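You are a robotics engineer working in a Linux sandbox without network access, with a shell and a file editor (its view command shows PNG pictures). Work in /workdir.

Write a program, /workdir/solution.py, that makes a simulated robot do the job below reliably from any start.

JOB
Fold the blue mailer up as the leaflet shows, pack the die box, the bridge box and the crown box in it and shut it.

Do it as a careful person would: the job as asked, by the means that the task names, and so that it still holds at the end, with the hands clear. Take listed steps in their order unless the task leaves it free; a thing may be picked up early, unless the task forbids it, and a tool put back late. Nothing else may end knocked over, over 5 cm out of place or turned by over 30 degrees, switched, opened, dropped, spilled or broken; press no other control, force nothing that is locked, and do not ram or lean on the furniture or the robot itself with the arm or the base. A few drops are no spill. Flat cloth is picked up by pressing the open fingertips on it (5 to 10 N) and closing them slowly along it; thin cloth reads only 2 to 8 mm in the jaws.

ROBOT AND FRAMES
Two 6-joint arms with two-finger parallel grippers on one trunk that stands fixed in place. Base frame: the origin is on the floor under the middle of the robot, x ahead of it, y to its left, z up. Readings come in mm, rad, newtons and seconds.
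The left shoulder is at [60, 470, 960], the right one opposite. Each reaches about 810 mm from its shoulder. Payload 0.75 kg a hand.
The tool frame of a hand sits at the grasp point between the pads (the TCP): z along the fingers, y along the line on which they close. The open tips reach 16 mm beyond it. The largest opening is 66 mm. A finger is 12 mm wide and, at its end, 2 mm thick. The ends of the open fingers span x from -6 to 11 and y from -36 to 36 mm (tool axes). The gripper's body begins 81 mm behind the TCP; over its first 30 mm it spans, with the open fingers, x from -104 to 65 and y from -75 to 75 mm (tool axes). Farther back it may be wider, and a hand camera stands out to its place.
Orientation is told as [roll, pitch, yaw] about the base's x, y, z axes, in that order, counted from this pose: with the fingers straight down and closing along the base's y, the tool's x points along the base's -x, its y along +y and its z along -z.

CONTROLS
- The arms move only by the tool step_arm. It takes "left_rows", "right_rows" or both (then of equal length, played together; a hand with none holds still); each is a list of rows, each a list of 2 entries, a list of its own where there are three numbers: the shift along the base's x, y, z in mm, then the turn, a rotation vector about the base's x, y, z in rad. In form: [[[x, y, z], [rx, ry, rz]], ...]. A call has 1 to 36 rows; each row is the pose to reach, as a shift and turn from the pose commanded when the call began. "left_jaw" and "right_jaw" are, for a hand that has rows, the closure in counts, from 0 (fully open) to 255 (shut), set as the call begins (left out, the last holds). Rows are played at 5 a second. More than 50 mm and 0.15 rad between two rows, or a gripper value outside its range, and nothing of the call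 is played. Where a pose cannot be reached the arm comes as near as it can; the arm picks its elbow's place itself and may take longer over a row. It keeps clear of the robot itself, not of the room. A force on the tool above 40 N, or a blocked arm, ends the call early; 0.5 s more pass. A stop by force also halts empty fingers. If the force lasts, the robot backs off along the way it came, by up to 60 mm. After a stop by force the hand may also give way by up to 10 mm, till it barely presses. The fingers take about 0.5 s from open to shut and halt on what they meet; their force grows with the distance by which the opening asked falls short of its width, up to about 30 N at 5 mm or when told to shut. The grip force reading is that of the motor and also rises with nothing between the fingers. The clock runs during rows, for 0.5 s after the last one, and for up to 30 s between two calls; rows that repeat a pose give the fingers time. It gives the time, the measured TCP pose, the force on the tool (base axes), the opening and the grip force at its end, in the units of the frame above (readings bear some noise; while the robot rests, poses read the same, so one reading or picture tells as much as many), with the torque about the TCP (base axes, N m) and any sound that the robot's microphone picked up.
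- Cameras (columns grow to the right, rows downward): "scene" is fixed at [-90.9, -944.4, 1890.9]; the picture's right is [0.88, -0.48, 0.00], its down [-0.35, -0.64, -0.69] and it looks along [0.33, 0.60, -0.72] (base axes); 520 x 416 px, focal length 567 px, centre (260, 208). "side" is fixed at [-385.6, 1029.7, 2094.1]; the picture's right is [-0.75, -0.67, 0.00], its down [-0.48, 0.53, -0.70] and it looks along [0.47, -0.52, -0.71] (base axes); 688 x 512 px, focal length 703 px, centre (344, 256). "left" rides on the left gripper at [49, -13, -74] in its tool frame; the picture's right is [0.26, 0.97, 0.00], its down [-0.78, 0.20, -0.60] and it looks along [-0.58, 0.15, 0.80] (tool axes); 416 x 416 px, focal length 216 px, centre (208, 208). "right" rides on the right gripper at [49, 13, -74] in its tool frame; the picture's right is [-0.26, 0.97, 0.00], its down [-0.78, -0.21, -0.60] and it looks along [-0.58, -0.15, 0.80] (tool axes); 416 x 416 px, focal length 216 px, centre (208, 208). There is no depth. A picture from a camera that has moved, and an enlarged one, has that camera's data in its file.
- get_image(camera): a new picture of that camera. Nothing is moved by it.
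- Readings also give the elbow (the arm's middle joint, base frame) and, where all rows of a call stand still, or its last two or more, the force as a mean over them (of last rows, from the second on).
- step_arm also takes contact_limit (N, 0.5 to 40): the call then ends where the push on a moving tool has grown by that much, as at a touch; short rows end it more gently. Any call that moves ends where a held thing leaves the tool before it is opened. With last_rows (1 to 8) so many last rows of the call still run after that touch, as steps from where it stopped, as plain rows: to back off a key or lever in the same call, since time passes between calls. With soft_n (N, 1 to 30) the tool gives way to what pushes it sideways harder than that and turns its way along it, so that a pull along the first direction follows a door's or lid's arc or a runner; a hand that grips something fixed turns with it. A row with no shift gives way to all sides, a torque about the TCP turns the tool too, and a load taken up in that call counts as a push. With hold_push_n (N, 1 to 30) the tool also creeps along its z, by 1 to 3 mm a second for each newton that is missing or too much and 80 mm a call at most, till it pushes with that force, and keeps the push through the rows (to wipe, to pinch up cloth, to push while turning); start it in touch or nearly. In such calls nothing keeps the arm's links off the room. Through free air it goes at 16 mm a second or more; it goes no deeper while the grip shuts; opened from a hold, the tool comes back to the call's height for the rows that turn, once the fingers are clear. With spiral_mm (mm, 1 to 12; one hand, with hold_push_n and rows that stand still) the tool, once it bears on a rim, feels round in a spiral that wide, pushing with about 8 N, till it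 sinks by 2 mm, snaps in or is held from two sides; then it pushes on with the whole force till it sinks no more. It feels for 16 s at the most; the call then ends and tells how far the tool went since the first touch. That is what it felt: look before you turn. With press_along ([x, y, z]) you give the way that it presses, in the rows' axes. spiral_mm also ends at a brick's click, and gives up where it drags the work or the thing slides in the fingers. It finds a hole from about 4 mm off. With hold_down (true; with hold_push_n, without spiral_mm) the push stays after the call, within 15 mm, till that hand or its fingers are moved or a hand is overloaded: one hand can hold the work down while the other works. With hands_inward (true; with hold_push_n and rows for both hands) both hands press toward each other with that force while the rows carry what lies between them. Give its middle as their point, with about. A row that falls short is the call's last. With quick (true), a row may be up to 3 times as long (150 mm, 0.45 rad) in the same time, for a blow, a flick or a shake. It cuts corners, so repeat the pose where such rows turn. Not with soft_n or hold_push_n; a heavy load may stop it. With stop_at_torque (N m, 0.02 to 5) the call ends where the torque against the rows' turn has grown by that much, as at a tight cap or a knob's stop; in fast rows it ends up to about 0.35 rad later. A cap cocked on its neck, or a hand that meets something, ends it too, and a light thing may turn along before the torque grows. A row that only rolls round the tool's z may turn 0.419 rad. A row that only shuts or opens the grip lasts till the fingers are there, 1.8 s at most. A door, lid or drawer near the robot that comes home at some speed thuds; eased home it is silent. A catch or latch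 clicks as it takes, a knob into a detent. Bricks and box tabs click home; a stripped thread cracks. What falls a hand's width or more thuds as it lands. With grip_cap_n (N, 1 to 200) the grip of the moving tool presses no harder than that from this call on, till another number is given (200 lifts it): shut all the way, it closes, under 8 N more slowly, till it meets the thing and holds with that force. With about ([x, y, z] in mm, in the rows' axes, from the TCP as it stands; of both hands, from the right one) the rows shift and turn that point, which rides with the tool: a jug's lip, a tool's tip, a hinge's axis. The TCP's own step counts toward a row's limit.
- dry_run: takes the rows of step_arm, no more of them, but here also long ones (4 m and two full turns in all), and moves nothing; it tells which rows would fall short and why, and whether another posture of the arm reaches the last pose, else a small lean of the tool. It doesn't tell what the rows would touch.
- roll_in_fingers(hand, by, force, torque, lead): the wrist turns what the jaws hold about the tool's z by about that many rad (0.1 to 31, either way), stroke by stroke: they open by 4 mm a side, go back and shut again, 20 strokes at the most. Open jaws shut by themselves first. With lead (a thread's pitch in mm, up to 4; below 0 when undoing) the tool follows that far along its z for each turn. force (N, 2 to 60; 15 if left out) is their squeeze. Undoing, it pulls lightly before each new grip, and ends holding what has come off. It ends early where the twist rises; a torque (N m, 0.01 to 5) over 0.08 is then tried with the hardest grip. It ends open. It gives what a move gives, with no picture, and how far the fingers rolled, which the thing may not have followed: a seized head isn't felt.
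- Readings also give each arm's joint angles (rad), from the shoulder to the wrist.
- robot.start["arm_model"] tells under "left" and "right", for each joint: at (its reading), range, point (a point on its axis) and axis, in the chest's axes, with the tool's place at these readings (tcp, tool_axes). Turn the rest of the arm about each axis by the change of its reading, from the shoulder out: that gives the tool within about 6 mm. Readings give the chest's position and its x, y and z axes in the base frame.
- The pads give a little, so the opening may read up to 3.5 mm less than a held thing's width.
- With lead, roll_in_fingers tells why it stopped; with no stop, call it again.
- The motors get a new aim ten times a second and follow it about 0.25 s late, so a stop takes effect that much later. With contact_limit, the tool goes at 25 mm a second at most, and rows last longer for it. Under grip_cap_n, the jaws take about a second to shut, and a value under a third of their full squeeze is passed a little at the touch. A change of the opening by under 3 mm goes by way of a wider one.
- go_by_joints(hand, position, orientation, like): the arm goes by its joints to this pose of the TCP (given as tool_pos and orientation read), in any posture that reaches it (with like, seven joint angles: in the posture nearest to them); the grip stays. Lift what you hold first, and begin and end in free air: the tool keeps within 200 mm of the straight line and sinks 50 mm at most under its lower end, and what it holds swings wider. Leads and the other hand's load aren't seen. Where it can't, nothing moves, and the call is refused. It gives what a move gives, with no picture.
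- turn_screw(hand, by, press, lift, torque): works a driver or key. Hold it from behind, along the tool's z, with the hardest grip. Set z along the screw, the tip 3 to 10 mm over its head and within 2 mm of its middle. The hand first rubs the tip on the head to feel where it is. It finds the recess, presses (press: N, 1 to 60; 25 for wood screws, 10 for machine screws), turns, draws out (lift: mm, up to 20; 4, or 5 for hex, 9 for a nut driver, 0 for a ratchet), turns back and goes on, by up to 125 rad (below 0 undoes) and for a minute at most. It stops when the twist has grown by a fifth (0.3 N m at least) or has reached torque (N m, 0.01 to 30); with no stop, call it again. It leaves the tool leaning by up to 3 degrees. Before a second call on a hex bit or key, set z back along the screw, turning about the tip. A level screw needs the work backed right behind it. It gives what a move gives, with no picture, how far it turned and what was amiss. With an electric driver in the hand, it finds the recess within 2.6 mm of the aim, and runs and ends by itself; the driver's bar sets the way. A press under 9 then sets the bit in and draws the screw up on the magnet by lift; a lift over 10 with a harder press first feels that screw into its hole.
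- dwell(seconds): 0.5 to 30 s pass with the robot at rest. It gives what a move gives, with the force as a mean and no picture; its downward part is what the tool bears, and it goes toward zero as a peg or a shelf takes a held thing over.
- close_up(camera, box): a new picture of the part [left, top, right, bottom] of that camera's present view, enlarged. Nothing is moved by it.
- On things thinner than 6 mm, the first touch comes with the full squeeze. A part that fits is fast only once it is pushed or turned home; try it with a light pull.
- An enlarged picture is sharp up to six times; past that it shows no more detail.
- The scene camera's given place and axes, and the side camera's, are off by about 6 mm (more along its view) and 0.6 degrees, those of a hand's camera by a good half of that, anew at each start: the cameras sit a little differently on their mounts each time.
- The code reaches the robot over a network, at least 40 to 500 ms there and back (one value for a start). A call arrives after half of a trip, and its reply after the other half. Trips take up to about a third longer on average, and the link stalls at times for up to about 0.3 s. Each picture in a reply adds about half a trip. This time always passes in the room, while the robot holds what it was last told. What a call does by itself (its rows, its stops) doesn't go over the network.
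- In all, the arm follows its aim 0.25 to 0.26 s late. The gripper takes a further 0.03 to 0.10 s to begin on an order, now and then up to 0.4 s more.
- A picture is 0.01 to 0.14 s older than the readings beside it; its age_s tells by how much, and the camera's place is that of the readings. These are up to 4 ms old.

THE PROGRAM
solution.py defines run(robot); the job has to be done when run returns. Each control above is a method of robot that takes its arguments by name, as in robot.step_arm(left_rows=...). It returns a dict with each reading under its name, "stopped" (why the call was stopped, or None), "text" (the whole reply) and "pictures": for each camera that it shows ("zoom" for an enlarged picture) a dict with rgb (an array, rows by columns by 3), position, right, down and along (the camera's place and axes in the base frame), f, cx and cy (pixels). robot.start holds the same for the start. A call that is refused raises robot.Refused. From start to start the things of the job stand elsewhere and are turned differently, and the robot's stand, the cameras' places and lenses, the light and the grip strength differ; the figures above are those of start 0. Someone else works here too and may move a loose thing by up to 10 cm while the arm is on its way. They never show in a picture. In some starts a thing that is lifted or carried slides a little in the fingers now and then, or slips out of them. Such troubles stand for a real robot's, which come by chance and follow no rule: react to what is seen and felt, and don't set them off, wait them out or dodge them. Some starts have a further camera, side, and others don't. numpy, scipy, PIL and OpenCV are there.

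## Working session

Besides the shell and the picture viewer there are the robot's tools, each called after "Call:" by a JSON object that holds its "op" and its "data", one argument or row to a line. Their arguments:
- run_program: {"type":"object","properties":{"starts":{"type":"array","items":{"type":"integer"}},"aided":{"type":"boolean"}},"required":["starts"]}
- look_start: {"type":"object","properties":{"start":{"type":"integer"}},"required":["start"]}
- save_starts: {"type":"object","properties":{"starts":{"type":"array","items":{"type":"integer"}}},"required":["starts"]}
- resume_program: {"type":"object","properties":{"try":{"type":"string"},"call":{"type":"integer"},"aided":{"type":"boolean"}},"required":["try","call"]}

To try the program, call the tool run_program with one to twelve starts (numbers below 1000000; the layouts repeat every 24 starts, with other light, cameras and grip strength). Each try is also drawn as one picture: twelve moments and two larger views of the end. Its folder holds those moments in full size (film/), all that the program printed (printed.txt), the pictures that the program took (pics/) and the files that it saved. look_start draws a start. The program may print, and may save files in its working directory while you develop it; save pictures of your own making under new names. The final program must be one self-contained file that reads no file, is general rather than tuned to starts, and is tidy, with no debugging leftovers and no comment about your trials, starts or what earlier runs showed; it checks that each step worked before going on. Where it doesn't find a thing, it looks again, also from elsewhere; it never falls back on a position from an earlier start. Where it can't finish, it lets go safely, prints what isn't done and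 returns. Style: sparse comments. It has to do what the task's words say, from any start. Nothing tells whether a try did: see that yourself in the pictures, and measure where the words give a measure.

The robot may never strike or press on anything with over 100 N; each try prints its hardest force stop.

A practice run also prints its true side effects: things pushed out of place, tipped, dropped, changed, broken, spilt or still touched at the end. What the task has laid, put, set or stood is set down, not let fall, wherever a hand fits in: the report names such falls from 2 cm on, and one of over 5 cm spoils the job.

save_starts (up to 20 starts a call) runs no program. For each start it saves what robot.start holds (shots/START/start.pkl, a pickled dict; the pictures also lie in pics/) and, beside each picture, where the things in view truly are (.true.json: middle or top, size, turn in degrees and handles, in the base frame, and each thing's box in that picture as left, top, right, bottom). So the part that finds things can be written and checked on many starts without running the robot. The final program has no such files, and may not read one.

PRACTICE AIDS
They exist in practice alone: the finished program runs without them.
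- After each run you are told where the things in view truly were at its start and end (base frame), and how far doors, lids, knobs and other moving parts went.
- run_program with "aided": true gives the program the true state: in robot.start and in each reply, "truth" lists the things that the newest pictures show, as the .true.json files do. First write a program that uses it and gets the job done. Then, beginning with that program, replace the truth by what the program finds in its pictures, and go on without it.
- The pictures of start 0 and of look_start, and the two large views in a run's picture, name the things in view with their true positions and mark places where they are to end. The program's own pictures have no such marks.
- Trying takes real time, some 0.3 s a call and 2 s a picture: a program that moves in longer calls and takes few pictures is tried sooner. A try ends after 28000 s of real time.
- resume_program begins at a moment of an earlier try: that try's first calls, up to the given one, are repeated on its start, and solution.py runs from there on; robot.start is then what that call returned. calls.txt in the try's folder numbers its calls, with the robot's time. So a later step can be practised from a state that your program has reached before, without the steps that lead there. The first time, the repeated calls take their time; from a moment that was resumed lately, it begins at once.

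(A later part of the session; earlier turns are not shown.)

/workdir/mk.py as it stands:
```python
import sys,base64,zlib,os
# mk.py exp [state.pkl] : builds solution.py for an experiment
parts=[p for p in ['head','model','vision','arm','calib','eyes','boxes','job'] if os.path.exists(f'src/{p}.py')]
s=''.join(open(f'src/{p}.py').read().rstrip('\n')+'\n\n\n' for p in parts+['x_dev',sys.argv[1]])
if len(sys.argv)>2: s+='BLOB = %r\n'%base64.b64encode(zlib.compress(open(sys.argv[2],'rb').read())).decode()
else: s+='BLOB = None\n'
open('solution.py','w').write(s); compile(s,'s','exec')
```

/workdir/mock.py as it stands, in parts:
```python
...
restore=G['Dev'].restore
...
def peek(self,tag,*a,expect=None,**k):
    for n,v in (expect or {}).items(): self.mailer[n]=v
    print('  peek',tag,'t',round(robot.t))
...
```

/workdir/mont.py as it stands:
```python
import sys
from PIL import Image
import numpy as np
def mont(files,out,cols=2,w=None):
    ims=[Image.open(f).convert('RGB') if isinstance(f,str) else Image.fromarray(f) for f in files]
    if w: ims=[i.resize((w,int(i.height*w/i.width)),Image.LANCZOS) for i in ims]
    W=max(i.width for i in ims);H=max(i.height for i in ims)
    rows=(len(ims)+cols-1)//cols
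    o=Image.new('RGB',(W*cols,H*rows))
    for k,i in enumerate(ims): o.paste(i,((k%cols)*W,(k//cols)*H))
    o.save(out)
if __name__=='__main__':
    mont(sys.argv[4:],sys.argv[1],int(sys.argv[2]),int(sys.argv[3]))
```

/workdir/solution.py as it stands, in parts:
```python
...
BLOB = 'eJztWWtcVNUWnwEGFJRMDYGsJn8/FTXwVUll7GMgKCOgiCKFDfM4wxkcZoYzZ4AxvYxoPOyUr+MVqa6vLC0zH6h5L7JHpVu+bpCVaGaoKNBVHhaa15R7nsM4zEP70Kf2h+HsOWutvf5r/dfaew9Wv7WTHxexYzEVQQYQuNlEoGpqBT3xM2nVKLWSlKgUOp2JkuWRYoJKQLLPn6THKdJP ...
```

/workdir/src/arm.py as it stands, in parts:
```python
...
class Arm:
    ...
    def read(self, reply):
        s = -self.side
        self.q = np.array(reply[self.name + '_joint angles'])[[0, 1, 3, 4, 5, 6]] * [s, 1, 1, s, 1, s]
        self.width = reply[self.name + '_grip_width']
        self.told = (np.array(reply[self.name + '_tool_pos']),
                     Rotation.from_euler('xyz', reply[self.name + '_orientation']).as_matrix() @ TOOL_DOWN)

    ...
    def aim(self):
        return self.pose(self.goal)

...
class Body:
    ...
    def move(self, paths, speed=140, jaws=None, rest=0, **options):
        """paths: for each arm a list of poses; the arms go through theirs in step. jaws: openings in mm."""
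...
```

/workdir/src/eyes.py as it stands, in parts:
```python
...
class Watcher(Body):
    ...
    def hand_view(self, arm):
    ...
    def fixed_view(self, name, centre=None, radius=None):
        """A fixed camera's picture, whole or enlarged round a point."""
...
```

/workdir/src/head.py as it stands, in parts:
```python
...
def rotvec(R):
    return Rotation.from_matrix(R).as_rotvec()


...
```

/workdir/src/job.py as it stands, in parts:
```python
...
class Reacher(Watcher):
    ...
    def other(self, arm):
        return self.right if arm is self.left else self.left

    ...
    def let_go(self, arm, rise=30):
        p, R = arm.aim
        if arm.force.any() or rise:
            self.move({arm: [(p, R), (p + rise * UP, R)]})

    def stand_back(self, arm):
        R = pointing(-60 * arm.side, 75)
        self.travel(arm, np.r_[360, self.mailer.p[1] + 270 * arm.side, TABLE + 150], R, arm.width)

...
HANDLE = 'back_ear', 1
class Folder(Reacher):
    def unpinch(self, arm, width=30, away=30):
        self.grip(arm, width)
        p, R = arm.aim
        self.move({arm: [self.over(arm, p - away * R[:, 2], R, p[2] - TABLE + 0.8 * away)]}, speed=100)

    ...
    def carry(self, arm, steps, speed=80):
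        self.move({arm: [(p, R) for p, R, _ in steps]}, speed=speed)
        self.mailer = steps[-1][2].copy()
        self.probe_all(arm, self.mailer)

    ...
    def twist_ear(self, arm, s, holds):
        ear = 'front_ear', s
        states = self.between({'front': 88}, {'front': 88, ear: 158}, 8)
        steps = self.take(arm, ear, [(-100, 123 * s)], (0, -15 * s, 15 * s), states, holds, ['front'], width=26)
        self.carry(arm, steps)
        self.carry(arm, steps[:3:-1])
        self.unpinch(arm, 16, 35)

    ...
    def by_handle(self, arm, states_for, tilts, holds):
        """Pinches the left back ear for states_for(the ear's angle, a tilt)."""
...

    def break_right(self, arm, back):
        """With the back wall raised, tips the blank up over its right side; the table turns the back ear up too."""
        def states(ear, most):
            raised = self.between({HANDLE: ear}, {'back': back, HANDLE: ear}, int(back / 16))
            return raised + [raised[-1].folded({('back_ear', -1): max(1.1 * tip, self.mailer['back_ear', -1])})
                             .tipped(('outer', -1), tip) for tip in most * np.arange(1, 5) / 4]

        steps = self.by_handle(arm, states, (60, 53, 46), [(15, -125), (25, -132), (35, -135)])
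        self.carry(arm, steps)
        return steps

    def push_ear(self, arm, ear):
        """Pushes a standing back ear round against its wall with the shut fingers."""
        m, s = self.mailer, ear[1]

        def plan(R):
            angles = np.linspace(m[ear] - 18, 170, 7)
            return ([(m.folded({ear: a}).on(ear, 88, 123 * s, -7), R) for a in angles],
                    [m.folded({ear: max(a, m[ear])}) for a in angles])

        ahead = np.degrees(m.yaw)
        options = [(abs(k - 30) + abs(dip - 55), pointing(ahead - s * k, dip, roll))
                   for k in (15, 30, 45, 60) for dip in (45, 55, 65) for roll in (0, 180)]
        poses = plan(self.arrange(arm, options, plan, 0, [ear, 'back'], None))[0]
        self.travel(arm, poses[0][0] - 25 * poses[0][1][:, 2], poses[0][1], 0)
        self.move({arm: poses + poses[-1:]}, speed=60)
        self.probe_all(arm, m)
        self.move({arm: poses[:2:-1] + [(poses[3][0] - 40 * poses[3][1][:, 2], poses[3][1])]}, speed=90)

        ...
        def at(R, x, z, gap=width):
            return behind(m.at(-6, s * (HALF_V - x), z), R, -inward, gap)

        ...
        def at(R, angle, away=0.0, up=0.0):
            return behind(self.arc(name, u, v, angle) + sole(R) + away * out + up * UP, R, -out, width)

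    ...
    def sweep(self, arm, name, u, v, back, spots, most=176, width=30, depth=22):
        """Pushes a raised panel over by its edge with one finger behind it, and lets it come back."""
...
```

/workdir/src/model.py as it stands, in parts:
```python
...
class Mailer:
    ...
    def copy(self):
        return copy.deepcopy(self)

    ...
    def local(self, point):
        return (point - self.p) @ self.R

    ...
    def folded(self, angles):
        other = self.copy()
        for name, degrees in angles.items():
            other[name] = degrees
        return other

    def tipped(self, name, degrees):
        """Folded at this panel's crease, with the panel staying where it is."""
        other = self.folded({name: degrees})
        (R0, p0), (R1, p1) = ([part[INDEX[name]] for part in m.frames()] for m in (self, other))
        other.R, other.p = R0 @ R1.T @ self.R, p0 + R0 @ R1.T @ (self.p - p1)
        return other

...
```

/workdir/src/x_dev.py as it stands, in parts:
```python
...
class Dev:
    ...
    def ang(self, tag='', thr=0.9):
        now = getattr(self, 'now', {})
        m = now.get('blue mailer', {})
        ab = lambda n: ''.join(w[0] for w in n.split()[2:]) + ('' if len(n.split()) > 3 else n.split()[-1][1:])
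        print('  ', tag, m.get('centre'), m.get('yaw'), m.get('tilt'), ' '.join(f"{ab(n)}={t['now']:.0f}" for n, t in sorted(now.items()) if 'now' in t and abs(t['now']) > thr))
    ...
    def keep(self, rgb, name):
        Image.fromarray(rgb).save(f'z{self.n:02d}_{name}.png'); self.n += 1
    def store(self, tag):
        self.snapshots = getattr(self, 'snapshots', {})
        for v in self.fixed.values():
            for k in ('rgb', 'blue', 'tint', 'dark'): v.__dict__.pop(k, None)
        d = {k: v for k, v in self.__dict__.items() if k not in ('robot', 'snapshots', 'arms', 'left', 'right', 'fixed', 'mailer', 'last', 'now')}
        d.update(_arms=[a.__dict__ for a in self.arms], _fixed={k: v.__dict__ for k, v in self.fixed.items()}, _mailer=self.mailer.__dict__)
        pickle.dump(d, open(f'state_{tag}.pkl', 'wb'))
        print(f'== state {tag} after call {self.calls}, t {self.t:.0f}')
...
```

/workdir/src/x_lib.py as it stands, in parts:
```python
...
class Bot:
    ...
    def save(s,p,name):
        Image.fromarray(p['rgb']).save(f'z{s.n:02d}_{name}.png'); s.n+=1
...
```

Call:
{"op": "resume_program", "data": {
  "try": "039_start22",
  "call": 113,
  "aided": true
}}

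```text
start 22: the program crashed; ended at 263 s after 25 calls; force stops 1, the hardest at 40 N; side effects: case mailer is still touched; case mailer front is still touched; picture: runs/044_start22/film.png
truly, at the start (base frame, mm): blue mailer middle [374.0, 163.0, 741.0], turned -80.0 degrees; die box middle [587.0, -188.0, 755.0], turned -87.0 degrees; blue mailer inside top [378.0, 164.0, 743.0], turned -80.0 degrees; bridge box middle [502.0, -183.0, 754.0], turned -94.0 degrees; crown box middle [422.0, -178.0, 754.0], turned -100.0 degrees; blue mailer front wall middle [286.0, 148.0, 741.0], turned to 0.0 degrees (shut 90.0, open 0.0); blue mailer right front ear middle [306.0, 40.0, 741.0], turned to -0.0 degrees (shut 90.0, open 0.0); blue mailer right outer wall middle [395.0, 44.0, 741.0], turned to -0.0 degrees (shut 90.0, open 0.0); blue mailer right wall top middle [401.0, 9.0, 741.0], turned to 0.0 degrees (shut 90.0, open 0.0); blue mailer back wall middle [461.0, 179.0, 741.0], turned to 0.0 degrees (shut 90.0, open 0.0); blue mailer left front ear middle [268.0, 256.0, 741.0], turned to -0.0 degrees (shut 90.0, open 0.0); blue mailer right back ear middle [479.0, 70.0, 741.0], turned to 0.0 degrees (shut 90.0, open 0.0); blue mailer left outer wall middle [353.0, 282.0, 741.0], turned to -0.0 degrees (shut 90.0, open 0.0); blue mailer right inner wall middle [407.0, -26.0, 741.0], turned to 0.0 degrees (shut 90.0, open 0.0); blue mailer left wall top middle [346.0, 318.0, 741.0], turned to 0.0 degrees (shut 90.0, open 0.0); blue mailer left back ear middle [441.0, 287.0, 741.0], turned to 0.0 degrees (shut 90.0, open 0.0)
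truly, at the end (base frame, mm): blue mailer middle [399.0, 182.0, 741.0], turned -103.0 degrees; die box middle [587.0, -188.0, 755.0], turned -87.0 degrees; blue mailer inside top [403.0, 181.0, 743.0], turned -103.0 degrees; bridge box middle [502.0, -183.0, 754.0], turned -94.0 degrees; crown box middle [422.0, -178.0, 754.0], turned -100.0 degrees; blue mailer front wall middle [369.0, 189.0, 761.0], turned to 142.9 degrees (shut 90.0, open 0.0); blue mailer right back ear middle [459.0, 55.0, 742.0], turned to 0.4 degrees (shut 90.0, open 0.0); blue mailer right outer wall middle [372.0, 64.0, 742.0], turned to 0.1 degrees (shut 90.0, open 0.0); blue mailer left front ear middle [388.0, 296.0, 767.0], turned to -19.6 degrees (shut 90.0, open 0.0); blue mailer back wall middle [486.0, 162.0, 742.0], turned to 0.0 degrees (shut 90.0, open 0.0); blue mailer right front ear middle [339.0, 85.0, 767.0], turned to -19.6 degrees (shut 90.0, open 0.0); blue mailer left outer wall middle [427.0, 300.0, 742.0], turned to 0.2 degrees (shut 90.0, open 0.0); blue mailer right wall top middle [363.0, 29.0, 742.0], turned to 0.7 degrees (shut 90.0, open 0.0); blue mailer left back ear middle [506.0, 255.0, 765.0], turned to 66.4 degrees (shut 90.0, open 0.0); blue mailer left wall top middle [435.0, 335.0, 742.0], turned to -0.1 degrees (shut 90.0, open 0.0); blue mailer right inner wall middle [355.0, -5.0, 742.0], turned to -0.0 degrees (shut 90.0, open 0.0)
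truly, parts that move: blue mailer front wall turns from 90 (shut) to 0 (open) degrees: 0 at the start, 0 to 143.3 on the way, 142.9 at the end; blue mailer right front ear turns from 90 (shut) to 0 (open) degrees: -0 at the start, -20.5 to 0.2 on the way, -19.6 at the end; blue mailer right outer wall turns from 90 (shut) to 0 (open) degrees: -0 at the start, -0 to 0.2 on the way, 0.1 at the end; blue mailer right wall top turns from 90 (shut) to 0 (open) degrees: 0 at the start, 0 to 1 on the way, 0.7 at the end; blue mailer back wall turns from 90 (shut) to 0 (open) degrees: 0 at the start, -0.1 to 7.8 on the way, 0 at the end; blue mailer left front ear turns from 90 (shut) to 0 (open) degrees: -0 at the start, -20.5 to -0 on the way, -19.6 at the end; blue mailer right back ear turns from 90 (shut) to 0 (open) degrees: 0 at the start, 0 to 0.4 on the way, 0.4 at the end; blue mailer left outer wall turns from 90 (shut) to 0 (open) degrees: -0 at the start, -0 to 0.3 on the way, 0.2 at the end
       Counter({'the joints': 4, None: 4}) 66
       Counter({'the joints': 4, None: 4}) 66
       Counter({'the joints': 4, None: 4}) 66
       Counter({'the joints': 4, None: 4}) 66
       Counter({'the joints': 4, None: 4}) 66
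       Counter({'the joints': 4, None: 4}) 66
     left z[-0.34, -0.6, -0.72]>[0.4, -0.6, -0.69] x[-0.9  0.2  0.3] other at[-100.  -55.    5.] z[0.06, 0.34, -0.94] gap 36
     e[ 0.6  2.  -1.7] w2.2 [365.0, 189.0, 790.0] -98.0 53 fw=51 lbe=49
     e[-0.2  2.1 -0.6] w2.2 [390.0, 185.0, 742.0] -99.0 0 fw=25 lbe=50
   tip [390.0, 185.0, 742.0] -99.0 0 fw=25 lbe=66
== state tipped after call 130, t 239
     left z[0.08, -0.5, -0.86]>[0.08, -0.5, -0.86] x[-0.  -0.9  0.5] other at[ 45.  -60.    4.4] z[0.02, 0.57, -0.82] gap 39
 73.07138889501957 tip[-85.6  26.9  36.4] e[-10.7  -3.5  -3.7] a=53.1 c[397.0, 183.0, 741.0] w30.6
 133.07138889501957 tip[-32.4  26.6  33.7] e[-4.1 -3.6  1.2] a=114.4 c[397.0, 183.0, 741.0] w30.2
   !! stopped in row 5 (left hand): the force on the tool passed its limit at 40 N (the readings are from after the stop); the commanded pose is now the measured one None []
Traceback (most recent call last):
  File "solution.py", line 1314, in run
    b.sweep(L, 'front', -121.5, 30, (15, 20, 10, 5), [(45, -60), (40, -75), (0, -195)]); b.peek('sweep', expect={'front': 86})
    ~~~~~~~^^^^^^^^^^^^^^^^^^^^^^^^^^^^^^^^^^^^^^^^^^^^^^^^^^^^^^^^^^^^^^^^^^^^^^^^^^^^
  File "solution.py", line 1213, in sweep
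    self.move({arm: [at(R, a) for a in group]}, speed=70)
    ~~~~~~~~~^^^^^^^^^^^^^^^^^^^^^^^^^^^^^^^^^^^^^^^^^^^^
  File "solution.py", line 611, in move
    self.play(poses, options)
    ~~~~~~~~~^^^^^^^^^^^^^^^^
  File "solution.py", line 634, in play
    raise Trouble(f"a move was cut short: {reply['stopped'] or short[0]}")
<run_path>.Trouble: a move was cut short: stopped in row 5 (left hand): the force on the tool passed its limit at 40 N (the readings are from after the stop); the commanded pose is now the measured one
```

View /workdir/runs/044_start22/film.png

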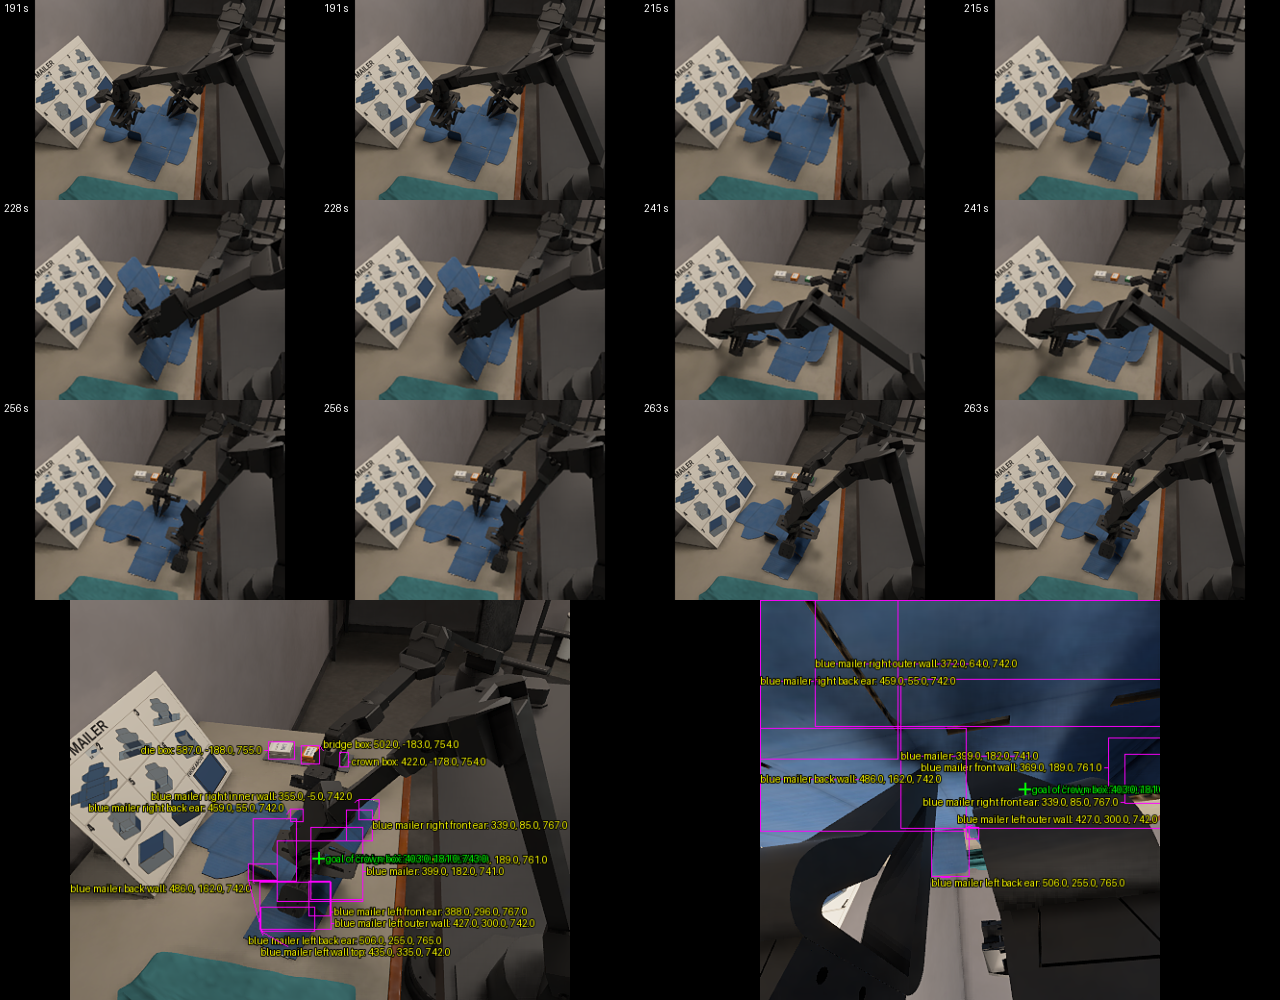

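```bash
cd /workdir && ls runs/044_start22 runs/044_start22/film && cat runs/044_start22/calls.txt | cut -c1-200 | tail -30
```

```text
runs/044_start22:
calls.txt
film
film.png
pics
printed.txt
solution.py
state_tipped.pkl
v09_tip.pkl
z07_p.png
z08_p.png
z09_tip.png

runs/044_start22/film:
00_191s.png
01_191s.png
02_215s.png
03_215s.png
04_228s.png
05_228s.png
06_241s.png
07_241s.png
08_256s.png
09_256s.png
10_263s.png
11_263s.png
109 190.9 s step_arm
110 191.3 s close_up
111 191.9 s close_up
112 192.5 s get_image
113 191.7 s get_image
114 215.2 s step_arm
115 217.5 s step_arm
116 218.7 s step_arm
117 221.2 s step_arm
118 223.1 s step_arm
119 224.6 s step_arm
120 228.1 s step_arm
121 228.4 s close_up
122 231.7 s step_arm
123 235.5 s step_arm
124 235.9 s close_up
125 237.9 s step_arm
126 239.3 s step_arm
127 239.6 s close_up
128 240.2 s close_up
129 240.8 s get_image
130 241.4 s get_image
131 248.6 s step_arm
132 250.9 s step_arm
133 256.1 s step_arm
134 258.2 s step_arm
135 258.6 s get_image
136 260.7 s step_arm
137 261.0 s get_image
138 263.2 s step_arm
```

```bash
cd /workdir
cat > src/e13.py <<'E'
class X(Dev, Folder): pass
def run(robot):
    b = X.__new__(X).restore(robot, BLOB); L, R = b.arms; er = ('back_ear', -1)
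    b.sweep(L, 'front', -121.5, 30, (15, 20, 10, 5), [(45, -60), (40, -75), (0, -195)], most=149); b.peek('sweep', expect={'front': 72})
    b.store('front')
    if b.mailer['front'] < 60: return
    for s in (1, -1):
        b.twist_ear(L, s, [(10, -195)]); b.peek('twist', expect={('front_ear', s): 78})
    b.store('twisted')
    steps = b.break_right(L, 36); b.carry(L, steps[::-1]); b.unpinch(L); b.peek('tip', expect={er: 30, HANDLE: 60}); b.store('right')
    b.sweep(L, er, 95, -137.3, (10, 5, 0, -10), [(15, -125), (0, -120), (-25, -130), (-20, -195)]); b.peek('sweep', expect={er: 86})
    b.stand_back(R); b.peek('end', expect={('outer', -1): 9}); b.store('ears')
E
python mk.py e13 runs/044_start22/state_tipped.pkl && time python mock.py 2>&1 | grep -v Counter | tail -30
```

```text
     left z[0.08, -0.5, -0.86]>[0.08, -0.5, -0.86] x[-0.  -0.9  0.5] other at[  -0.  -195.     3.6] z[0.17, 0.39, -0.91] gap 72
  peek sweep t 18
     left z[0.03, -0.0, -1.0]>[0.03, 0.0, -1.0] x[-0. -1. -0.] other at[  -0.  -195.     3.6] z[0.17, 0.39, -0.91] gap 82
  peek twist t 38
     left z[0.03, -0.26, -0.97]>[0.13, 0.24, -0.96] x[ 0.   1.  -0.3] other at[  10.  -195.     5.3] z[-0.21, 0.74, -0.64] gap 41
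  peek twist t 68
     left z[-0.34, -0.6, -0.72]>[0.15, 0.37, -0.92] x[-0.9  0.2  0.3] other at[  15.  -125.     4.4] z[0.02, 0.57, -0.82] gap 22
   MOCK call 158 right body on table 733
   MOCK call 166 left body near ('inner', 1)
   MOCK call 166 left body near ('top', 1)
  peek tip t 99
     left z[0.17, 0.17, -0.97]>[0.17, 0.17, -0.97] x[-1.   0.  -0.2] other at[ -25.  -130.     4.4] z[0.49, 0.3, -0.82] gap 36
   MOCK call 172 hands 15 apart
   MOCK call 176 hands 18 apart
  peek sweep t 119
   MOCK call 177 hands 19 apart
  peek end t 126
real	0m29.396s
user	0m20.306s
sys	0m2.520s
```

```bash
cd /workdir && sed -i "s/\[(45, -60), (40, -75), (0, -195)\], most=149/[(45, -60), (40, -75), (30, -110)], most=149/" src/e13.py && python mk.py e13 runs/044_start22/state_tipped.pkl && timeout 12 python mock.py 2>&1 | grep -v Counter | head -3
```

```text
(no output)
```

Call:
{"op": "resume_program", "data": {
  "try": "044_start22",
  "call": 130,
  "aided": true
}}

```text
start 22: the program ran to its end; ended at 431 s after 91 calls; force stops 0; side effects: none; picture: runs/045_start22/film.png
truly, at the start (base frame, mm): blue mailer middle [374.0, 163.0, 741.0], turned -80.0 degrees; die box middle [587.0, -188.0, 755.0], turned -87.0 degrees; blue mailer inside top [378.0, 164.0, 743.0], turned -80.0 degrees; bridge box middle [502.0, -183.0, 754.0], turned -94.0 degrees; crown box middle [422.0, -178.0, 754.0], turned -100.0 degrees; blue mailer front wall middle [286.0, 148.0, 741.0], turned to 0.0 degrees (shut 90.0, open 0.0); blue mailer right front ear middle [306.0, 40.0, 741.0], turned to -0.0 degrees (shut 90.0, open 0.0); blue mailer right outer wall middle [395.0, 44.0, 741.0], turned to -0.0 degrees (shut 90.0, open 0.0); blue mailer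 right wall top middle [401.0, 9.0, 741.0], turned to 0.0 degrees (shut 90.0, open 0.0); blue mailer back wall middle [461.0, 179.0, 741.0], turned to 0.0 degrees (shut 90.0, open 0.0); blue mailer left front ear middle [268.0, 256.0, 741.0], turned to -0.0 degrees (shut 90.0, open 0.0); blue mailer right back ear middle [479.0, 70.0, 741.0], turned to 0.0 degrees (shut 90.0, open 0.0); blue mailer left outer wall middle [353.0, 282.0, 741.0], turned to -0.0 degrees (shut 90.0, open 0.0); blue mailer right inner wall middle [407.0, -26.0, 741.0], turned to 0.0 degrees (shut 90.0, open 0.0); blue mailer left wall top middle [346.0, 318.0, 741.0], turned to 0.0 degrees (shut 90.0, open 0.0); blue mailer left back ear middle [441.0, 287.0, 741.0], turned to 0.0 degrees (shut 90.0, open 0.0)
truly, at the end (base frame, mm): blue mailer middle [402.0, 191.0, 745.0], turned -106.0 degrees; die box middle [587.0, -188.0, 755.0], turned -87.0 degrees; blue mailer inside top [406.0, 190.0, 746.0], turned -106.0 degrees; bridge box middle [502.0, -183.0, 754.0], turned -94.0 degrees; crown box middle [422.0, -178.0, 754.0], turned -100.0 degrees; blue mailer right back ear middle [456.0, 61.0, 743.0], turned to 0.3 degrees (shut 90.0, open 0.0); blue mailer right lid wing middle [544.0, 46.0, 747.0], turned to 0.5 degrees (shut 90.0, open 0.0); blue mailer right outer wall middle [369.0, 75.0, 747.0], turned to 3.8 degrees (shut 90.0, open 0.0); blue mailer back wall middle [487.0, 167.0, 743.0], turned to 6.3 degrees (shut 90.0, open 0.0); blue mailer right wall top middle [359.0, 40.0, 750.0], turned to 9.8 degrees (shut 90.0, open 0.0); blue mailer right front ear middle [337.0, 116.0, 785.0], turned to 79.5 degrees (shut 90.0, open 0.0); blue mailer lid middle [571.0, 143.0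, 747.0], turned to -0.7 degrees (shut 90.0, open 0.0); blue mailer right inner wall middle [351.0, 7.0, 758.0], turned to 0.4 degrees (shut 90.0, open 0.0); blue mailer front wall middle [338.0, 209.0, 779.0], turned to 69.0 degrees (shut 90.0, open 0.0); blue mailer left back ear middle [511.0, 259.0, 766.0], turned to 66.2 degrees (shut 90.0, open 0.0); blue mailer tuck flap middle [652.0, 120.0, 750.0], turned to 0.3 degrees (shut 90.0, open 0.0)
truly, parts that move: blue mailer front wall turns from 90 (shut) to 0 (open) degrees: 0 at the start, 0 to 129.9 on the way, 69 at the end; blue mailer right front ear turns from 90 (shut) to 0 (open) degrees: -0 at the start, -0 to 151.9 on the way, 79.5 at the end; blue mailer right outer wall turns from 90 (shut) to 0 (open) degrees: -0 at the start, -0.7 to 20.5 on the way, 3.8 at the end; blue mailer right wall top turns from 90 (shut) to 0 (open) degrees: 0 at the start, -0.5 to 25.5 on the way, 9.8 at the end; blue mailer back wall turns from 90 (shut) to 0 (open) degrees: 0 at the start, -0.1 to 26 on the way, 6.3 at the end; blue mailer left front ear turns from 90 (shut) to 0 (open) degrees: -0 at the start, -0.5 to 156 on the way, 78.5 at the end; blue mailer right back ear turns from 90 (shut) to 0 (open) degrees: 0 at the start, -0.4 to 7.5 on the way, 0.3 at the end; blue mailer left outer wall turns from 90 (shut) to 0 (open) degrees: -0 at the start, -0 to 0.3 on the way, 0 at the end
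     left z[0.08, -0.5, -0.86]>[0.08, -0.5, -0.86] x[-0.  -0.9  0.5] other at[ 45.  -60.    7.4] z[0.02, 0.57, -0.82] gap 36
 61.07138889501957 tip[-99.5  28.9  30.3] e[-12.2  -1.4  -4.3] a=37.7 c[397.0, 184.0, 741.0] w30.6
 121.07138889501957 tip[-41.8  26.9  38.1] e[-6.2 -3.4  0.4] a=94.3 c[400.0, 184.0, 741.0] w30.3
 149.0 tip[-23.4  26.4  25. ] e[-3.  -3.8  1.5] a=129.9 c[400.0, 184.0, 741.0] w30.1
   sweep [400.0, 184.0, 741.0] -104.0 0 fw=69
== state front after call 144, t 266
     left z[0.03, -0.0, -1.0]>[0.03, 0.0, -1.0] x[-0. -1. -0.] other at[  10.  -195.     3.6] z[0.13, 0.4, -0.91] gap 89
     e[ 0.4 -0.2  0.8] w1.9 [400.0, 186.0, 742.0] -105.0 0 fw=87 lbe=66 lfe=156
     e[-0.2 -0.3 -0.1] w1.9 [400.0, 186.0, 742.0] -105.0 0 fw=88 lbe=66 lfe=79
   twist [400.0, 186.0, 742.0] -105.0 0 fw=69 lbe=66 lfe=78
     left z[0.03, -0.26, -0.97]>[0.13, 0.24, -0.96] x[ 0.   1.  -0.3] other at[  10.  -195.     5.3] z[-0.03, 0.77, -0.64] gap 36
     e[ 1.5 -1.2  1.3] w2.6 [401.0, 188.0, 741.0] -105.0 0 fw=85 lbe=66 lfe=78 rfe=152
     e[ 0.1 -0.2  1.7] w1.8 [401.0, 188.0, 742.0] -105.0 0 fw=87 lbe=66 lfe=78 rfe=80
   twist [401.0, 188.0, 742.0] -105.0 0 fw=69 lbe=66 lfe=78 rfe=80
== state twisted after call 179, t 342
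     left z[-0.34, -0.6, -0.72]>[0.15, 0.38, -0.91] x[-0.9  0.2  0.3] other at[  15.  -125.     3.6] z[0.12, 0.41, -0.91] gap 27
     e[ 10.4  15.2 -25.4] w3.2 [398.0, 157.0, 830.0] -107.0 45 bw=26 lbe=70 lfe=78 rbe=8 rfe=80 row=20 rwt=25
     e[-0.2  0.2  1.4] w1.9 [399.0, 188.0, 741.0] -105.0 0 lbe=50 rfe=80 rwt=10
   tip [399.0, 188.0, 742.0] -105.0 0 bw=6 lbe=66 rbe=1 rfe=80 rwt=10
== state right after call 200, t 387
     left z[0.17, 0.09, -0.98]>[0.17, 0.09, -0.98] x[-1.   0.  -0.2] other at[ -25.  -130.     7.4] z[0.45, 0.35, -0.82] gap 36
 63 tip[  90.3 -108.8   27.5] e[-0.5 -0.7  0.2] a=0.3 c[401.0, 190.0, 742.0] w30.0
 135 tip[ 93.  -64.6  25. ] e[ 0.2  0.1 -0.9] a=0.3 c[401.0, 190.0, 742.0] w30.0
 176 tip[ 94.4 -55.1   7.3] e[-0.2 -0.2  0.3] a=0.3 c[401.0, 190.0, 742.0] w30.0
   sweep [401.0, 190.0, 742.0] -106.0 0 bw=6 fw=69 lbe=66 rfe=80 rwt=10
   end [402.0, 191.0, 745.0] -106.0 3 bw=6 fw=69 lbe=66 rfe=80 row=4 rwt=10
== state ears after call 221, t 428
```

```bash
cd /workdir && ls runs/045_start22 && python mont.py /tmp/m.png 2 640 runs/045_start22/z16_p.png runs/045_start22/z17_p.png runs/045_start22/film/0[6-9]*.png; cat runs/045_start22/calls.txt | sed -n '176,202p' | tr '\n' ';'
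```

```text
calls.txt
film
film.png
pics
printed.txt
solution.py
state_ears.pkl
state_front.pkl
state_right.pkl
state_twisted.pkl
v10_sweep.pkl
v13_twist.pkl
v16_twist.pkl
v19_tip.pkl
v20_sweep.pkl
v21_end.pkl
z10_sweep.png
z11_p.png
z12_p.png
z13_twist.png
z14_p.png
z15_p.png
z16_twist.png
z17_p.png
z18_p.png
z19_tip.png
z20_sweep.png
z21_end.png
176 342.3 s close_up;177 343.0 s close_up;178 343.6 s get_image;179 344.2 s get_image;180 351.8 s step_arm;181 354.1 s step_arm;182 357.7 s step_arm;183 360.2 s step_arm;184 361.3 s step_arm;185 364.6 s step_arm;186 366.5 s step_arm;187 367.7 s step_arm;188 368.8 s step_arm;189 369.9 s step_arm;190 371.4 s step_arm;191 377.1 s step_arm;192 377.5 s close_up;193 383.6 s step_arm;194 383.9 s close_up;195 385.8 s step_arm;196 387.1 s step_arm;197 387.5 s close_up;198 388.1 s close_up;199 388.7 s get_image;200 389.3 s get_image;201 395.7 s step_arm;202 400.2 s step_arm;Traceback (most recent call last):
  File "/workdir/mont.py", line 13, in <module>
    mont(sys.argv[4:],sys.argv[1],int(sys.argv[2]),int(sys.argv[3]))
    ~~~~^^^^^^^^^^^^^^^^^^^^^^^^^^^^^^^^^^^^^^^^^^^^^^^^^^^^^^^^^^^^
  File "/workdir/mont.py", line 5, in mont
    ims=[Image.open(f).convert('RGB') if isinstance(f,str) else Image.fromarray(f) for f in files]
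         ~~~~~~~~~~^^^
    fp = builtins.open(filename, "rb")
FileNotFoundError: [Errno 2] No such file or directory: 'runs/045_start22/z16_p.png'
```

View /tmp/m.png

```text
The path /tmp/m.png does not exist. Please provide a valid path.
```

```bash
cd /workdir && python mont.py /tmp/m.png 2 688 runs/045_start22/z17_p.png runs/045_start22/z15_p.png runs/045_start22/z18_p.png runs/045_start22/z14_p.png
```

```text
(no output)
```

View /tmp/m.png

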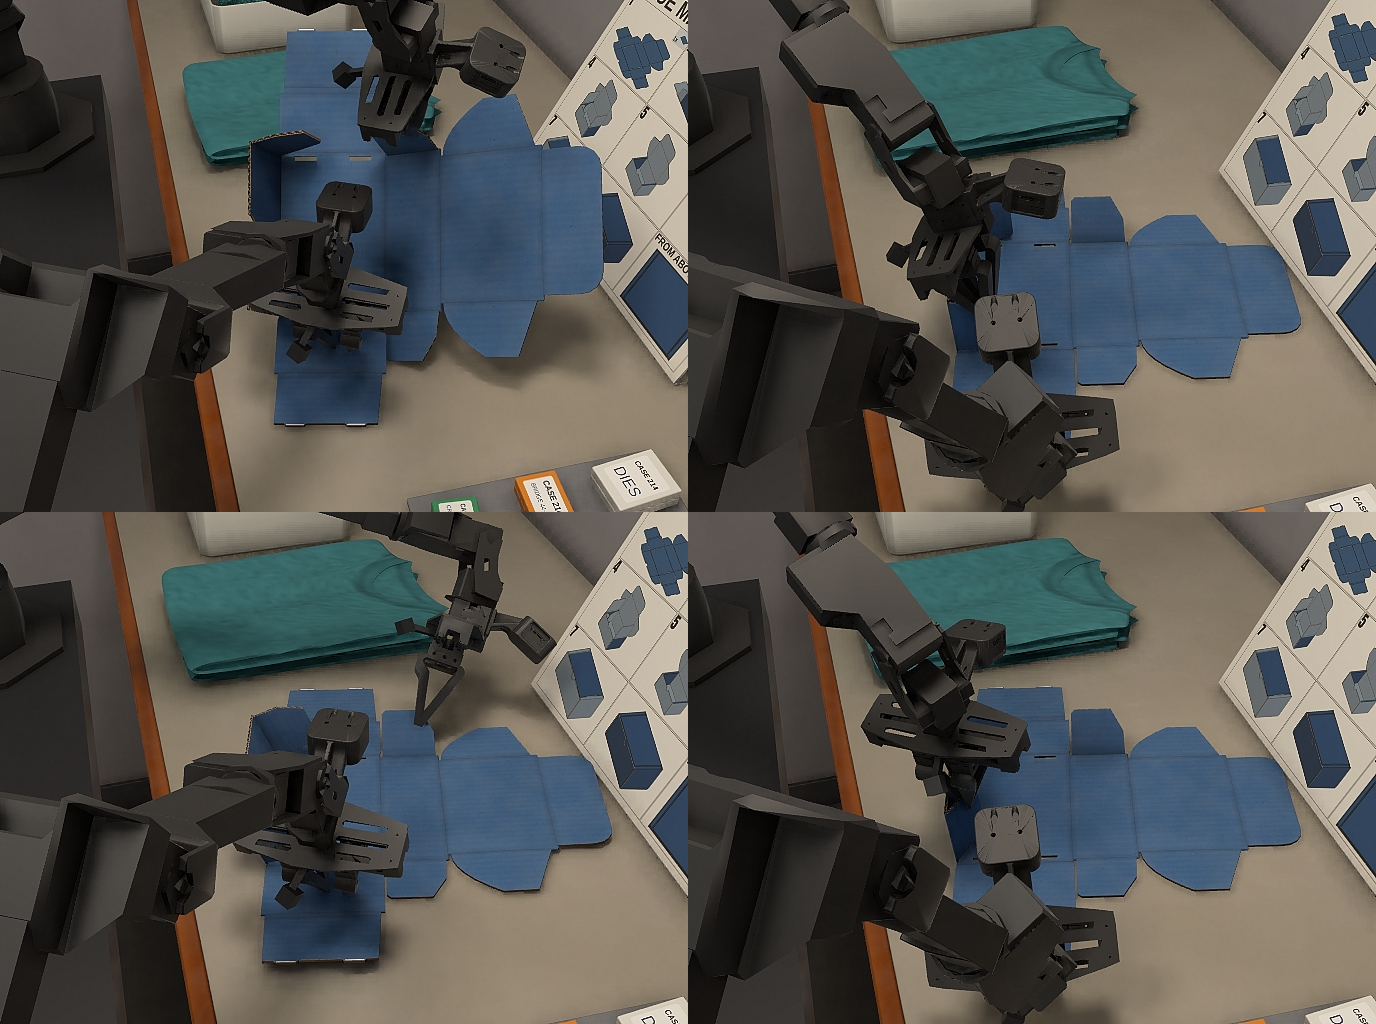

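```bash
cd /workdir && ls runs/045_start22/film runs/045_start22/pics | head -60; python - <<'E'
from PIL import Image
im=Image.open('runs/045_start22/z17_p.png'); print(im.size)
im.crop((220,120,480,440)).resize((780,960),Image.LANCZOS).save('/tmp/m.png')
E
```

```text
runs/045_start22/film:
00_191s.png
01_215s.png
02_228s.png
03_256s.png
04_273s.png
05_294s.png
06_310s.png
07_333s.png
08_352s.png
09_396s.png
10_418s.png
11_431s.png

runs/045_start22/pics:
166_right.json
166_right.png
172_left.json
172_left.png
174_left.json
174_left.png
176_left.json
176_left.png
178_zoom.json
178_zoom.png
179_zoom.json
179_zoom.png
180_left.json
180_left.png
181_right.json
181_right.png
192_zoom.json
192_zoom.png
194_zoom.json
194_zoom.png
197_zoom.json
197_zoom.png
198_zoom.json
198_zoom.png
199_left.json
199_left.png
200_right.json
200_right.png
212_zoom.json
212_zoom.png
214_zoom.json
214_zoom.png
217_zoom.json
217_zoom.png
218_zoom.json
218_zoom.png
219_left.json
219_left.png
220_right.json
220_right.png
235_zoom.json
235_zoom.png
237_zoom.json
237_zoom.png
240_zoom.json
(688, 512)
```

View /tmp/m.png

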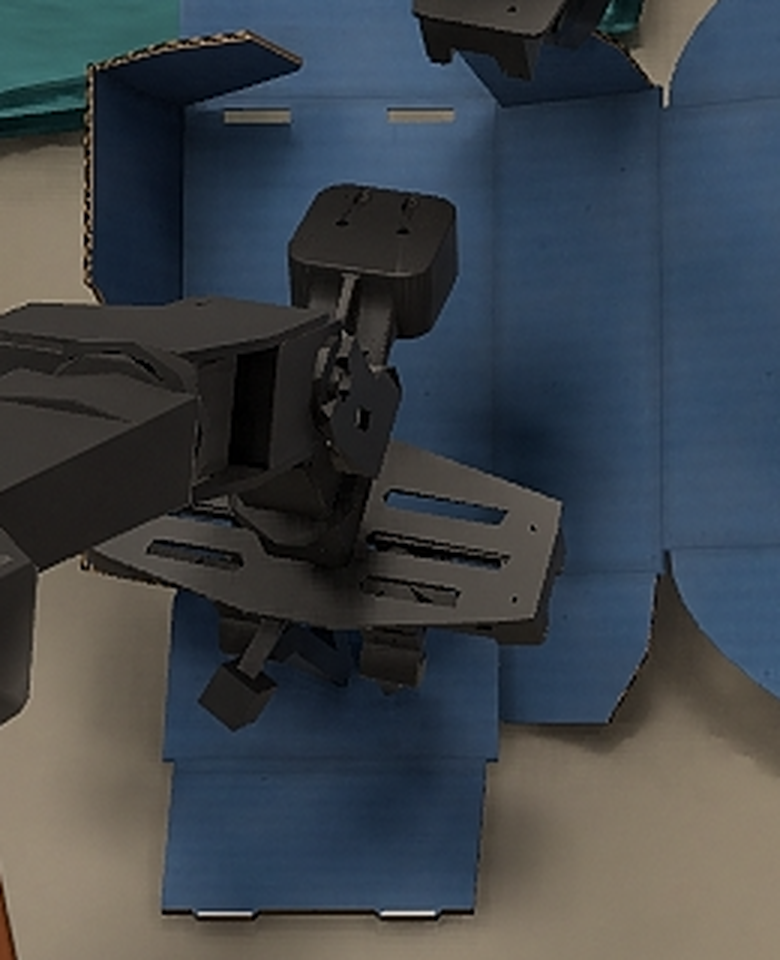

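```bash
cd /workdir && cat > src/e14.py <<'E'
class X(Dev, Folder):
    def carry(self, arm, steps, speed=80):
        for k, (p, R, m) in enumerate(steps):
            flat = self.flat
            self.move({arm: [(p, R)]}, speed=speed, rest=2); self.mailer = m.copy()
            print(f" plan back {m['back']:.0f} tip {m['outer', -1]:.0f}", *[f"{a.name[0]} at{flat.local(a.p)} e{(a.p - a.aim[0]) @ flat.R} r{np.degrees(rotvec(a.R @ a.aim[1].T)) @ flat.R} F{np.round(np.array(self.last[a.name + '_ft_force']) @ flat.R)} w{a.width}" for a in self.arms])
            v = self.fixed_view('side', m.at(20, 0, 50), 260); self.ang('', 2.5)
            if k % 2 == 0: self.keep(np.hstack([cv2.resize(v.rgb, (559, 416)), self.hand_view(self.right).rgb]), 'p')
def run(robot):
    b = X.__new__(X).restore(robot, BLOB); L, R = b.arms; er = ('back_ear', -1); b.flat = b.mailer.copy()
    steps = b.break_right(L, 36)
    print('q', L.q, L.goal, L.LOW, L.HIGH)
E
python mk.py e14 runs/045_start22/state_twisted.pkl
```

```text
(no output)
```

Call:
{"op": "resume_program", "data": {
  "try": "045_start22",
  "call": 179,
  "aided": true
}}

```text
start 22: the program ran to its end; ended at 394 s after 28 calls; force stops 0; side effects: case mailer left back ear is still touched; case mailer right side is still touched; picture: runs/046_start22/film.png
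truly, at the start (base frame, mm): blue mailer middle [374.0, 163.0, 741.0], turned -80.0 degrees; die box middle [587.0, -188.0, 755.0], turned -87.0 degrees; blue mailer inside top [378.0, 164.0, 743.0], turned -80.0 degrees; bridge box middle [502.0, -183.0, 754.0], turned -94.0 degrees; crown box middle [422.0, -178.0, 754.0], turned -100.0 degrees; blue mailer front wall middle [286.0, 148.0, 741.0], turned to 0.0 degrees (shut 90.0, open 0.0); blue mailer right front ear middle [306.0, 40.0, 741.0], turned to -0.0 degrees (shut 90.0, open 0.0); blue mailer right outer wall middle [395.0, 44.0, 741.0], turned to -0.0 degrees (shut 90.0, open 0.0); blue mailer right wall top middle [401.0, 9.0, 741.0], turned to 0.0 degrees (shut 90.0, open 0.0); blue mailer back wall middle [461.0, 179.0, 741.0], turned to 0.0 degrees (shut 90.0, open 0.0); blue mailer left front ear middle [268.0, 256.0, 741.0], turned to -0.0 degrees (shut 90.0, open 0.0); blue mailer right back ear middle [479.0, 70.0, 741.0], turned to 0.0 degrees (shut 90.0, open 0.0); blue mailer left outer wall middle [353.0, 282.0, 741.0], turned to -0.0 degrees (shut 90.0, open 0.0); blue mailer right inner wall middle [407.0, -26.0, 741.0], turned to 0.0 degrees (shut 90.0, open 0.0); blue mailer left wall top middle [346.0, 318.0, 741.0], turned to 0.0 degrees (shut 90.0, open 0.0); blue mailer left back ear middle [441.0, 287.0, 741.0], turned to 0.0 degrees (shut 90.0, open 0.0)
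truly, at the end (base frame, mm): blue mailer middle [397.0, 158.0, 829.0], turned -107.0 degrees; die box middle [587.0, -188.0, 755.0], turned -87.0 degrees; blue mailer inside top [401.0, 156.0, 830.0], turned -107.0 degrees; bridge box middle [502.0, -183.0, 754.0], turned -94.0 degrees; crown box middle [422.0, -178.0, 754.0], turned -100.0 degrees; blue mailer right outer wall middle [370.0, 68.0, 754.0], turned to 20.0 degrees (shut 90.0, open 0.0); blue mailer left back ear middle [480.0, 178.0, 919.0], turned to 70.0 degrees (shut 90.0, open 0.0); blue mailer right wall top middle [360.0, 37.0, 741.0], turned to 24.3 degrees (shut 90.0, open 0.0); blue mailer right front ear middle [328.0, 84.0, 794.0], turned to 79.9 degrees (shut 90.0, open 0.0); blue mailer right inner wall middle [350.0, 3.0, 742.0], turned to 0.4 degrees (shut 90.0, open 0.0); blue mailer right back ear middle [450.0, 47.0, 765.0], turned to 7.0 degrees (shut 90.0, open 0.0); blue mailer left lid wing middle [565.0, 145.0, 937.0], turned to 0.3 degrees (shut 90.0, open 0.0); blue mailer left outer wall middle [422.0, 241.0, 913.0], turned to 0.2 degrees (shut 90.0, open 0.0); blue mailer back wall middle [476.0, 123.0, 840.0], turned to 26.7 degrees (shut 90.0, open 0.0); blue mailer left wall top middle [430.0, 266.0, 937.0], turned to -0.0 degrees (shut 90.0, open 0.0); blue mailer lid middle [543.0, 75.0, 867.0], turned to -1.8 degrees (shut 90.0, open 0.0)
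truly, parts that move: blue mailer front wall turns from 90 (shut) to 0 (open) degrees: 0 at the start, 0 to 129.5 on the way, 68.5 at the end; blue mailer right front ear turns from 90 (shut) to 0 (open) degrees: -0 at the start, -0 to 150.2 on the way, 79.9 at the end; blue mailer right outer wall turns from 90 (shut) to 0 (open) degrees: -0 at the start, -0.9 to 20 on the way, 20 at the end; blue mailer right wall top turns from 90 (shut) to 0 (open) degrees: 0 at the start, -0.5 to 24.5 on the way, 24.3 at the end; blue mailer back wall turns from 90 (shut) to 0 (open) degrees: 0 at the start, 0 to 34.2 on the way, 26.7 at the end; blue mailer left front ear turns from 90 (shut) to 0 (open) degrees: -0 at the start, -0.5 to 156.1 on the way, 78.3 at the end; blue mailer right back ear turns from 90 (shut) to 0 (open) degrees: 0 at the start, 0 to 7 on the way, 7 at the end; blue mailer left outer wall turns from 90 (shut) to 0 (open) degrees: -0 at the start, -0 to 0.3 on the way, 0.2 at the end
     left z[-0.34, -0.6, -0.72]>[0.15, 0.38, -0.91] x[-0.9  0.2  0.3] other at[  15.  -125.     3.6] z[0.12, 0.41, -0.91] gap 27
 plan back -0 tip 0 l at[ 99.4 104.7  25.5] e[ 0.3 -0.2  1.8] r[-0.1  0.2  0.4] F[ 5. -1.  0.] w1.8 r at[  13.1 -124.5    3.9] e[-1.9  0.5  0.3] r[-0.5  0.   0.2] F[ 1.  4. 20.] w14.1
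    [398.0, 187.0, 742.0] -104.0 0 lbe=50 rfe=80
 plan back 18 tip 0 l at[ 90.4 104.1  37.3] e[ 0.8 -0.8  1.6] r[0.2 0.1 0.3] F[14.  0. -3.] w1.9 r at[  13.  -124.9    3.7] e[-2.   0.1  0.1] r[-0.6  0.   0.2] F[ 1.  3. 20.] w14.1
    [398.0, 187.0, 741.0] -104.0 0 bw=17 lbe=50 rfe=80
 plan back 36 tip 0 l at[ 78.2 104.3  47.5] e[ 1.3 -0.7  3.3] r[-0.  -0.2 -0. ] F[11.  0. -2.] w1.9 r at[  13.  -124.9    3.7] e[-2.   0.1  0.1] r[-0.6  0.   0.2] F[ 3.  5. 20.] w14.1
    [398.0, 187.0, 741.0] -104.0 0 bw=34 lbe=50 rfe=80
 plan back 36 tip 15 l at[77.6 89.4 90. ] e[ 0.7  2.4 -2.6] r[-0.2  0.4  1. ] F[ 2.  1. -9.] w2.2 r at[  12.9 -125.     5.8] e[-2.1 -0.   2.2] r[-0.7  0.   0.2] F[ 1.  2. 23.] w14.1
    [398.0, 185.0, 764.0] -104.0 11 bw=33 lbe=54 rfe=80 row=7 rwt=5
 plan back 36 tip 30 l at[ 78.5  65.8 132.6] e[ 1.5  8.8 -2.2] r[0.1 0.3 1.7] F[ 1.  2. -7.] w2.6 r at[  12.8 -125.5    9.3] e[-2.2 -0.5  5.7] r[-0.8  0.1  0.2] F[-0. -2. 28.] w14.0
    [396.0, 178.0, 789.0] -104.0 23 bw=32 lbe=57 lfe=78 rbe=3 rfe=80 row=11 rwt=12
 plan back 36 tip 45 l at[ 81.9  35.  165.2] e[ 4.9 17.8 -2.6] r[0.6 0.2 2.4] F[-6.  7. -2.] w3.2 r at[  12.7 -125.9   11.8] e[-2.3 -0.9  8.2] r[-0.9  0.2  0.1] F[-1. -3. 31.] w14.0
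    [396.0, 169.0, 810.0] -105.0 34 bw=30 lbe=63 lfe=78 rbe=4 rfe=80 row=15 rwt=18
 plan back 36 tip 60 l at[ 88.    1.  188.2] e[11.1 30.8 -1.2] r[ 1.  -0.2  3.9] F[-6. 12. -2.] w3.1 r at[  13.3 -125.    14.9] e[-1.7  0.  11.3] r[-0.6  0.3 -0.1] F[-2. -8. 34.] w14.0
    [397.0, 158.0, 829.0] -107.0 44 bw=27 lbe=70 rbe=7 rfe=80 row=20 rwt=24
q [-0.8  0.7  0.9  0.4  1.6 -0.1] [-0.8  0.7  0.9  0.4  1.6 -0.1] [-3.  -1.7  0.6 -3.   0.2 -3. ] [3.  1.2 3.  3.  2.1 3. ]
```

```bash
cd /workdir
python - <<'E'
s=open('src/job.py').read()
a=s.index("    def break_right(self"); b=s.index("    def push_ear(")
s=s[:a]+'''    def break_right(self, arm):
        """Tips the blank up over its right side; the table turns the back ear and the wing up with it."""
        def states(ear, most):
            return [self.mailer.folded({HANDLE: ear, 'back': -min(3, tip / 5), ('back_ear', -1): tip + 2, ('wing', -1): 0.85 * tip})
                    .tipped(('outer', -1), tip) for tip in most * np.arange(5) / 4]

        steps = self.by_handle(arm, states, (64, 57, 50), [(25, -112), (25, -120), (15, -125), (25, -132)])
        self.carry(arm, steps)
        self.let_go(self.other(arm), 55)
        self.carry(arm, steps[::-1])
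        self.unpinch(arm)

'''+s[b:]
open('src/job.py','w').write(s)
s=open('src/e14.py').read()
s=s[:s.index("    steps = b.break_right")]+'''    b.break_right(L); b.peek('tip', expect={er: 30, HANDLE: 66, ('outer', -1): 30, ('wing', -1): 25}); b.store('right')
'''
s=s.replace("        for k, (p, R, m) in enumerate(steps):","        if not self.probing or steps[0][2]['outer', -1] > 10: return super().carry(arm, steps, speed)\n        for k, (p, R, m) in enumerate(steps):")
open('src/e14.py','w').write(s)
E
python mk.py e14 runs/045_start22/state_twisted.pkl; time python mock.py 2>&1 | tail
```

```text
       Counter({'the joints': 8}) 439
       Counter({'the joints': 8}) 439
       Counter({'the joints': 8}) 439
       Counter({'the joints': 8}) 439
       Counter({'the joints': 8}) 439
       Counter({'the joints': 8}) 439
       Counter({'the joints': 8}) 439
     left z[-0.17, -0.75, -0.63]>[-0.21, -0.01, -0.98] x[-1.   0.1  0.1] other at[  25.  -112.     3.6] z[-0.03, 0.42, -0.91] gap 39
   MOCK call 181 right body on table 734
  peek tip t 30
real	0m23.036s
user	0m20.130s
sys	0m2.972s
```

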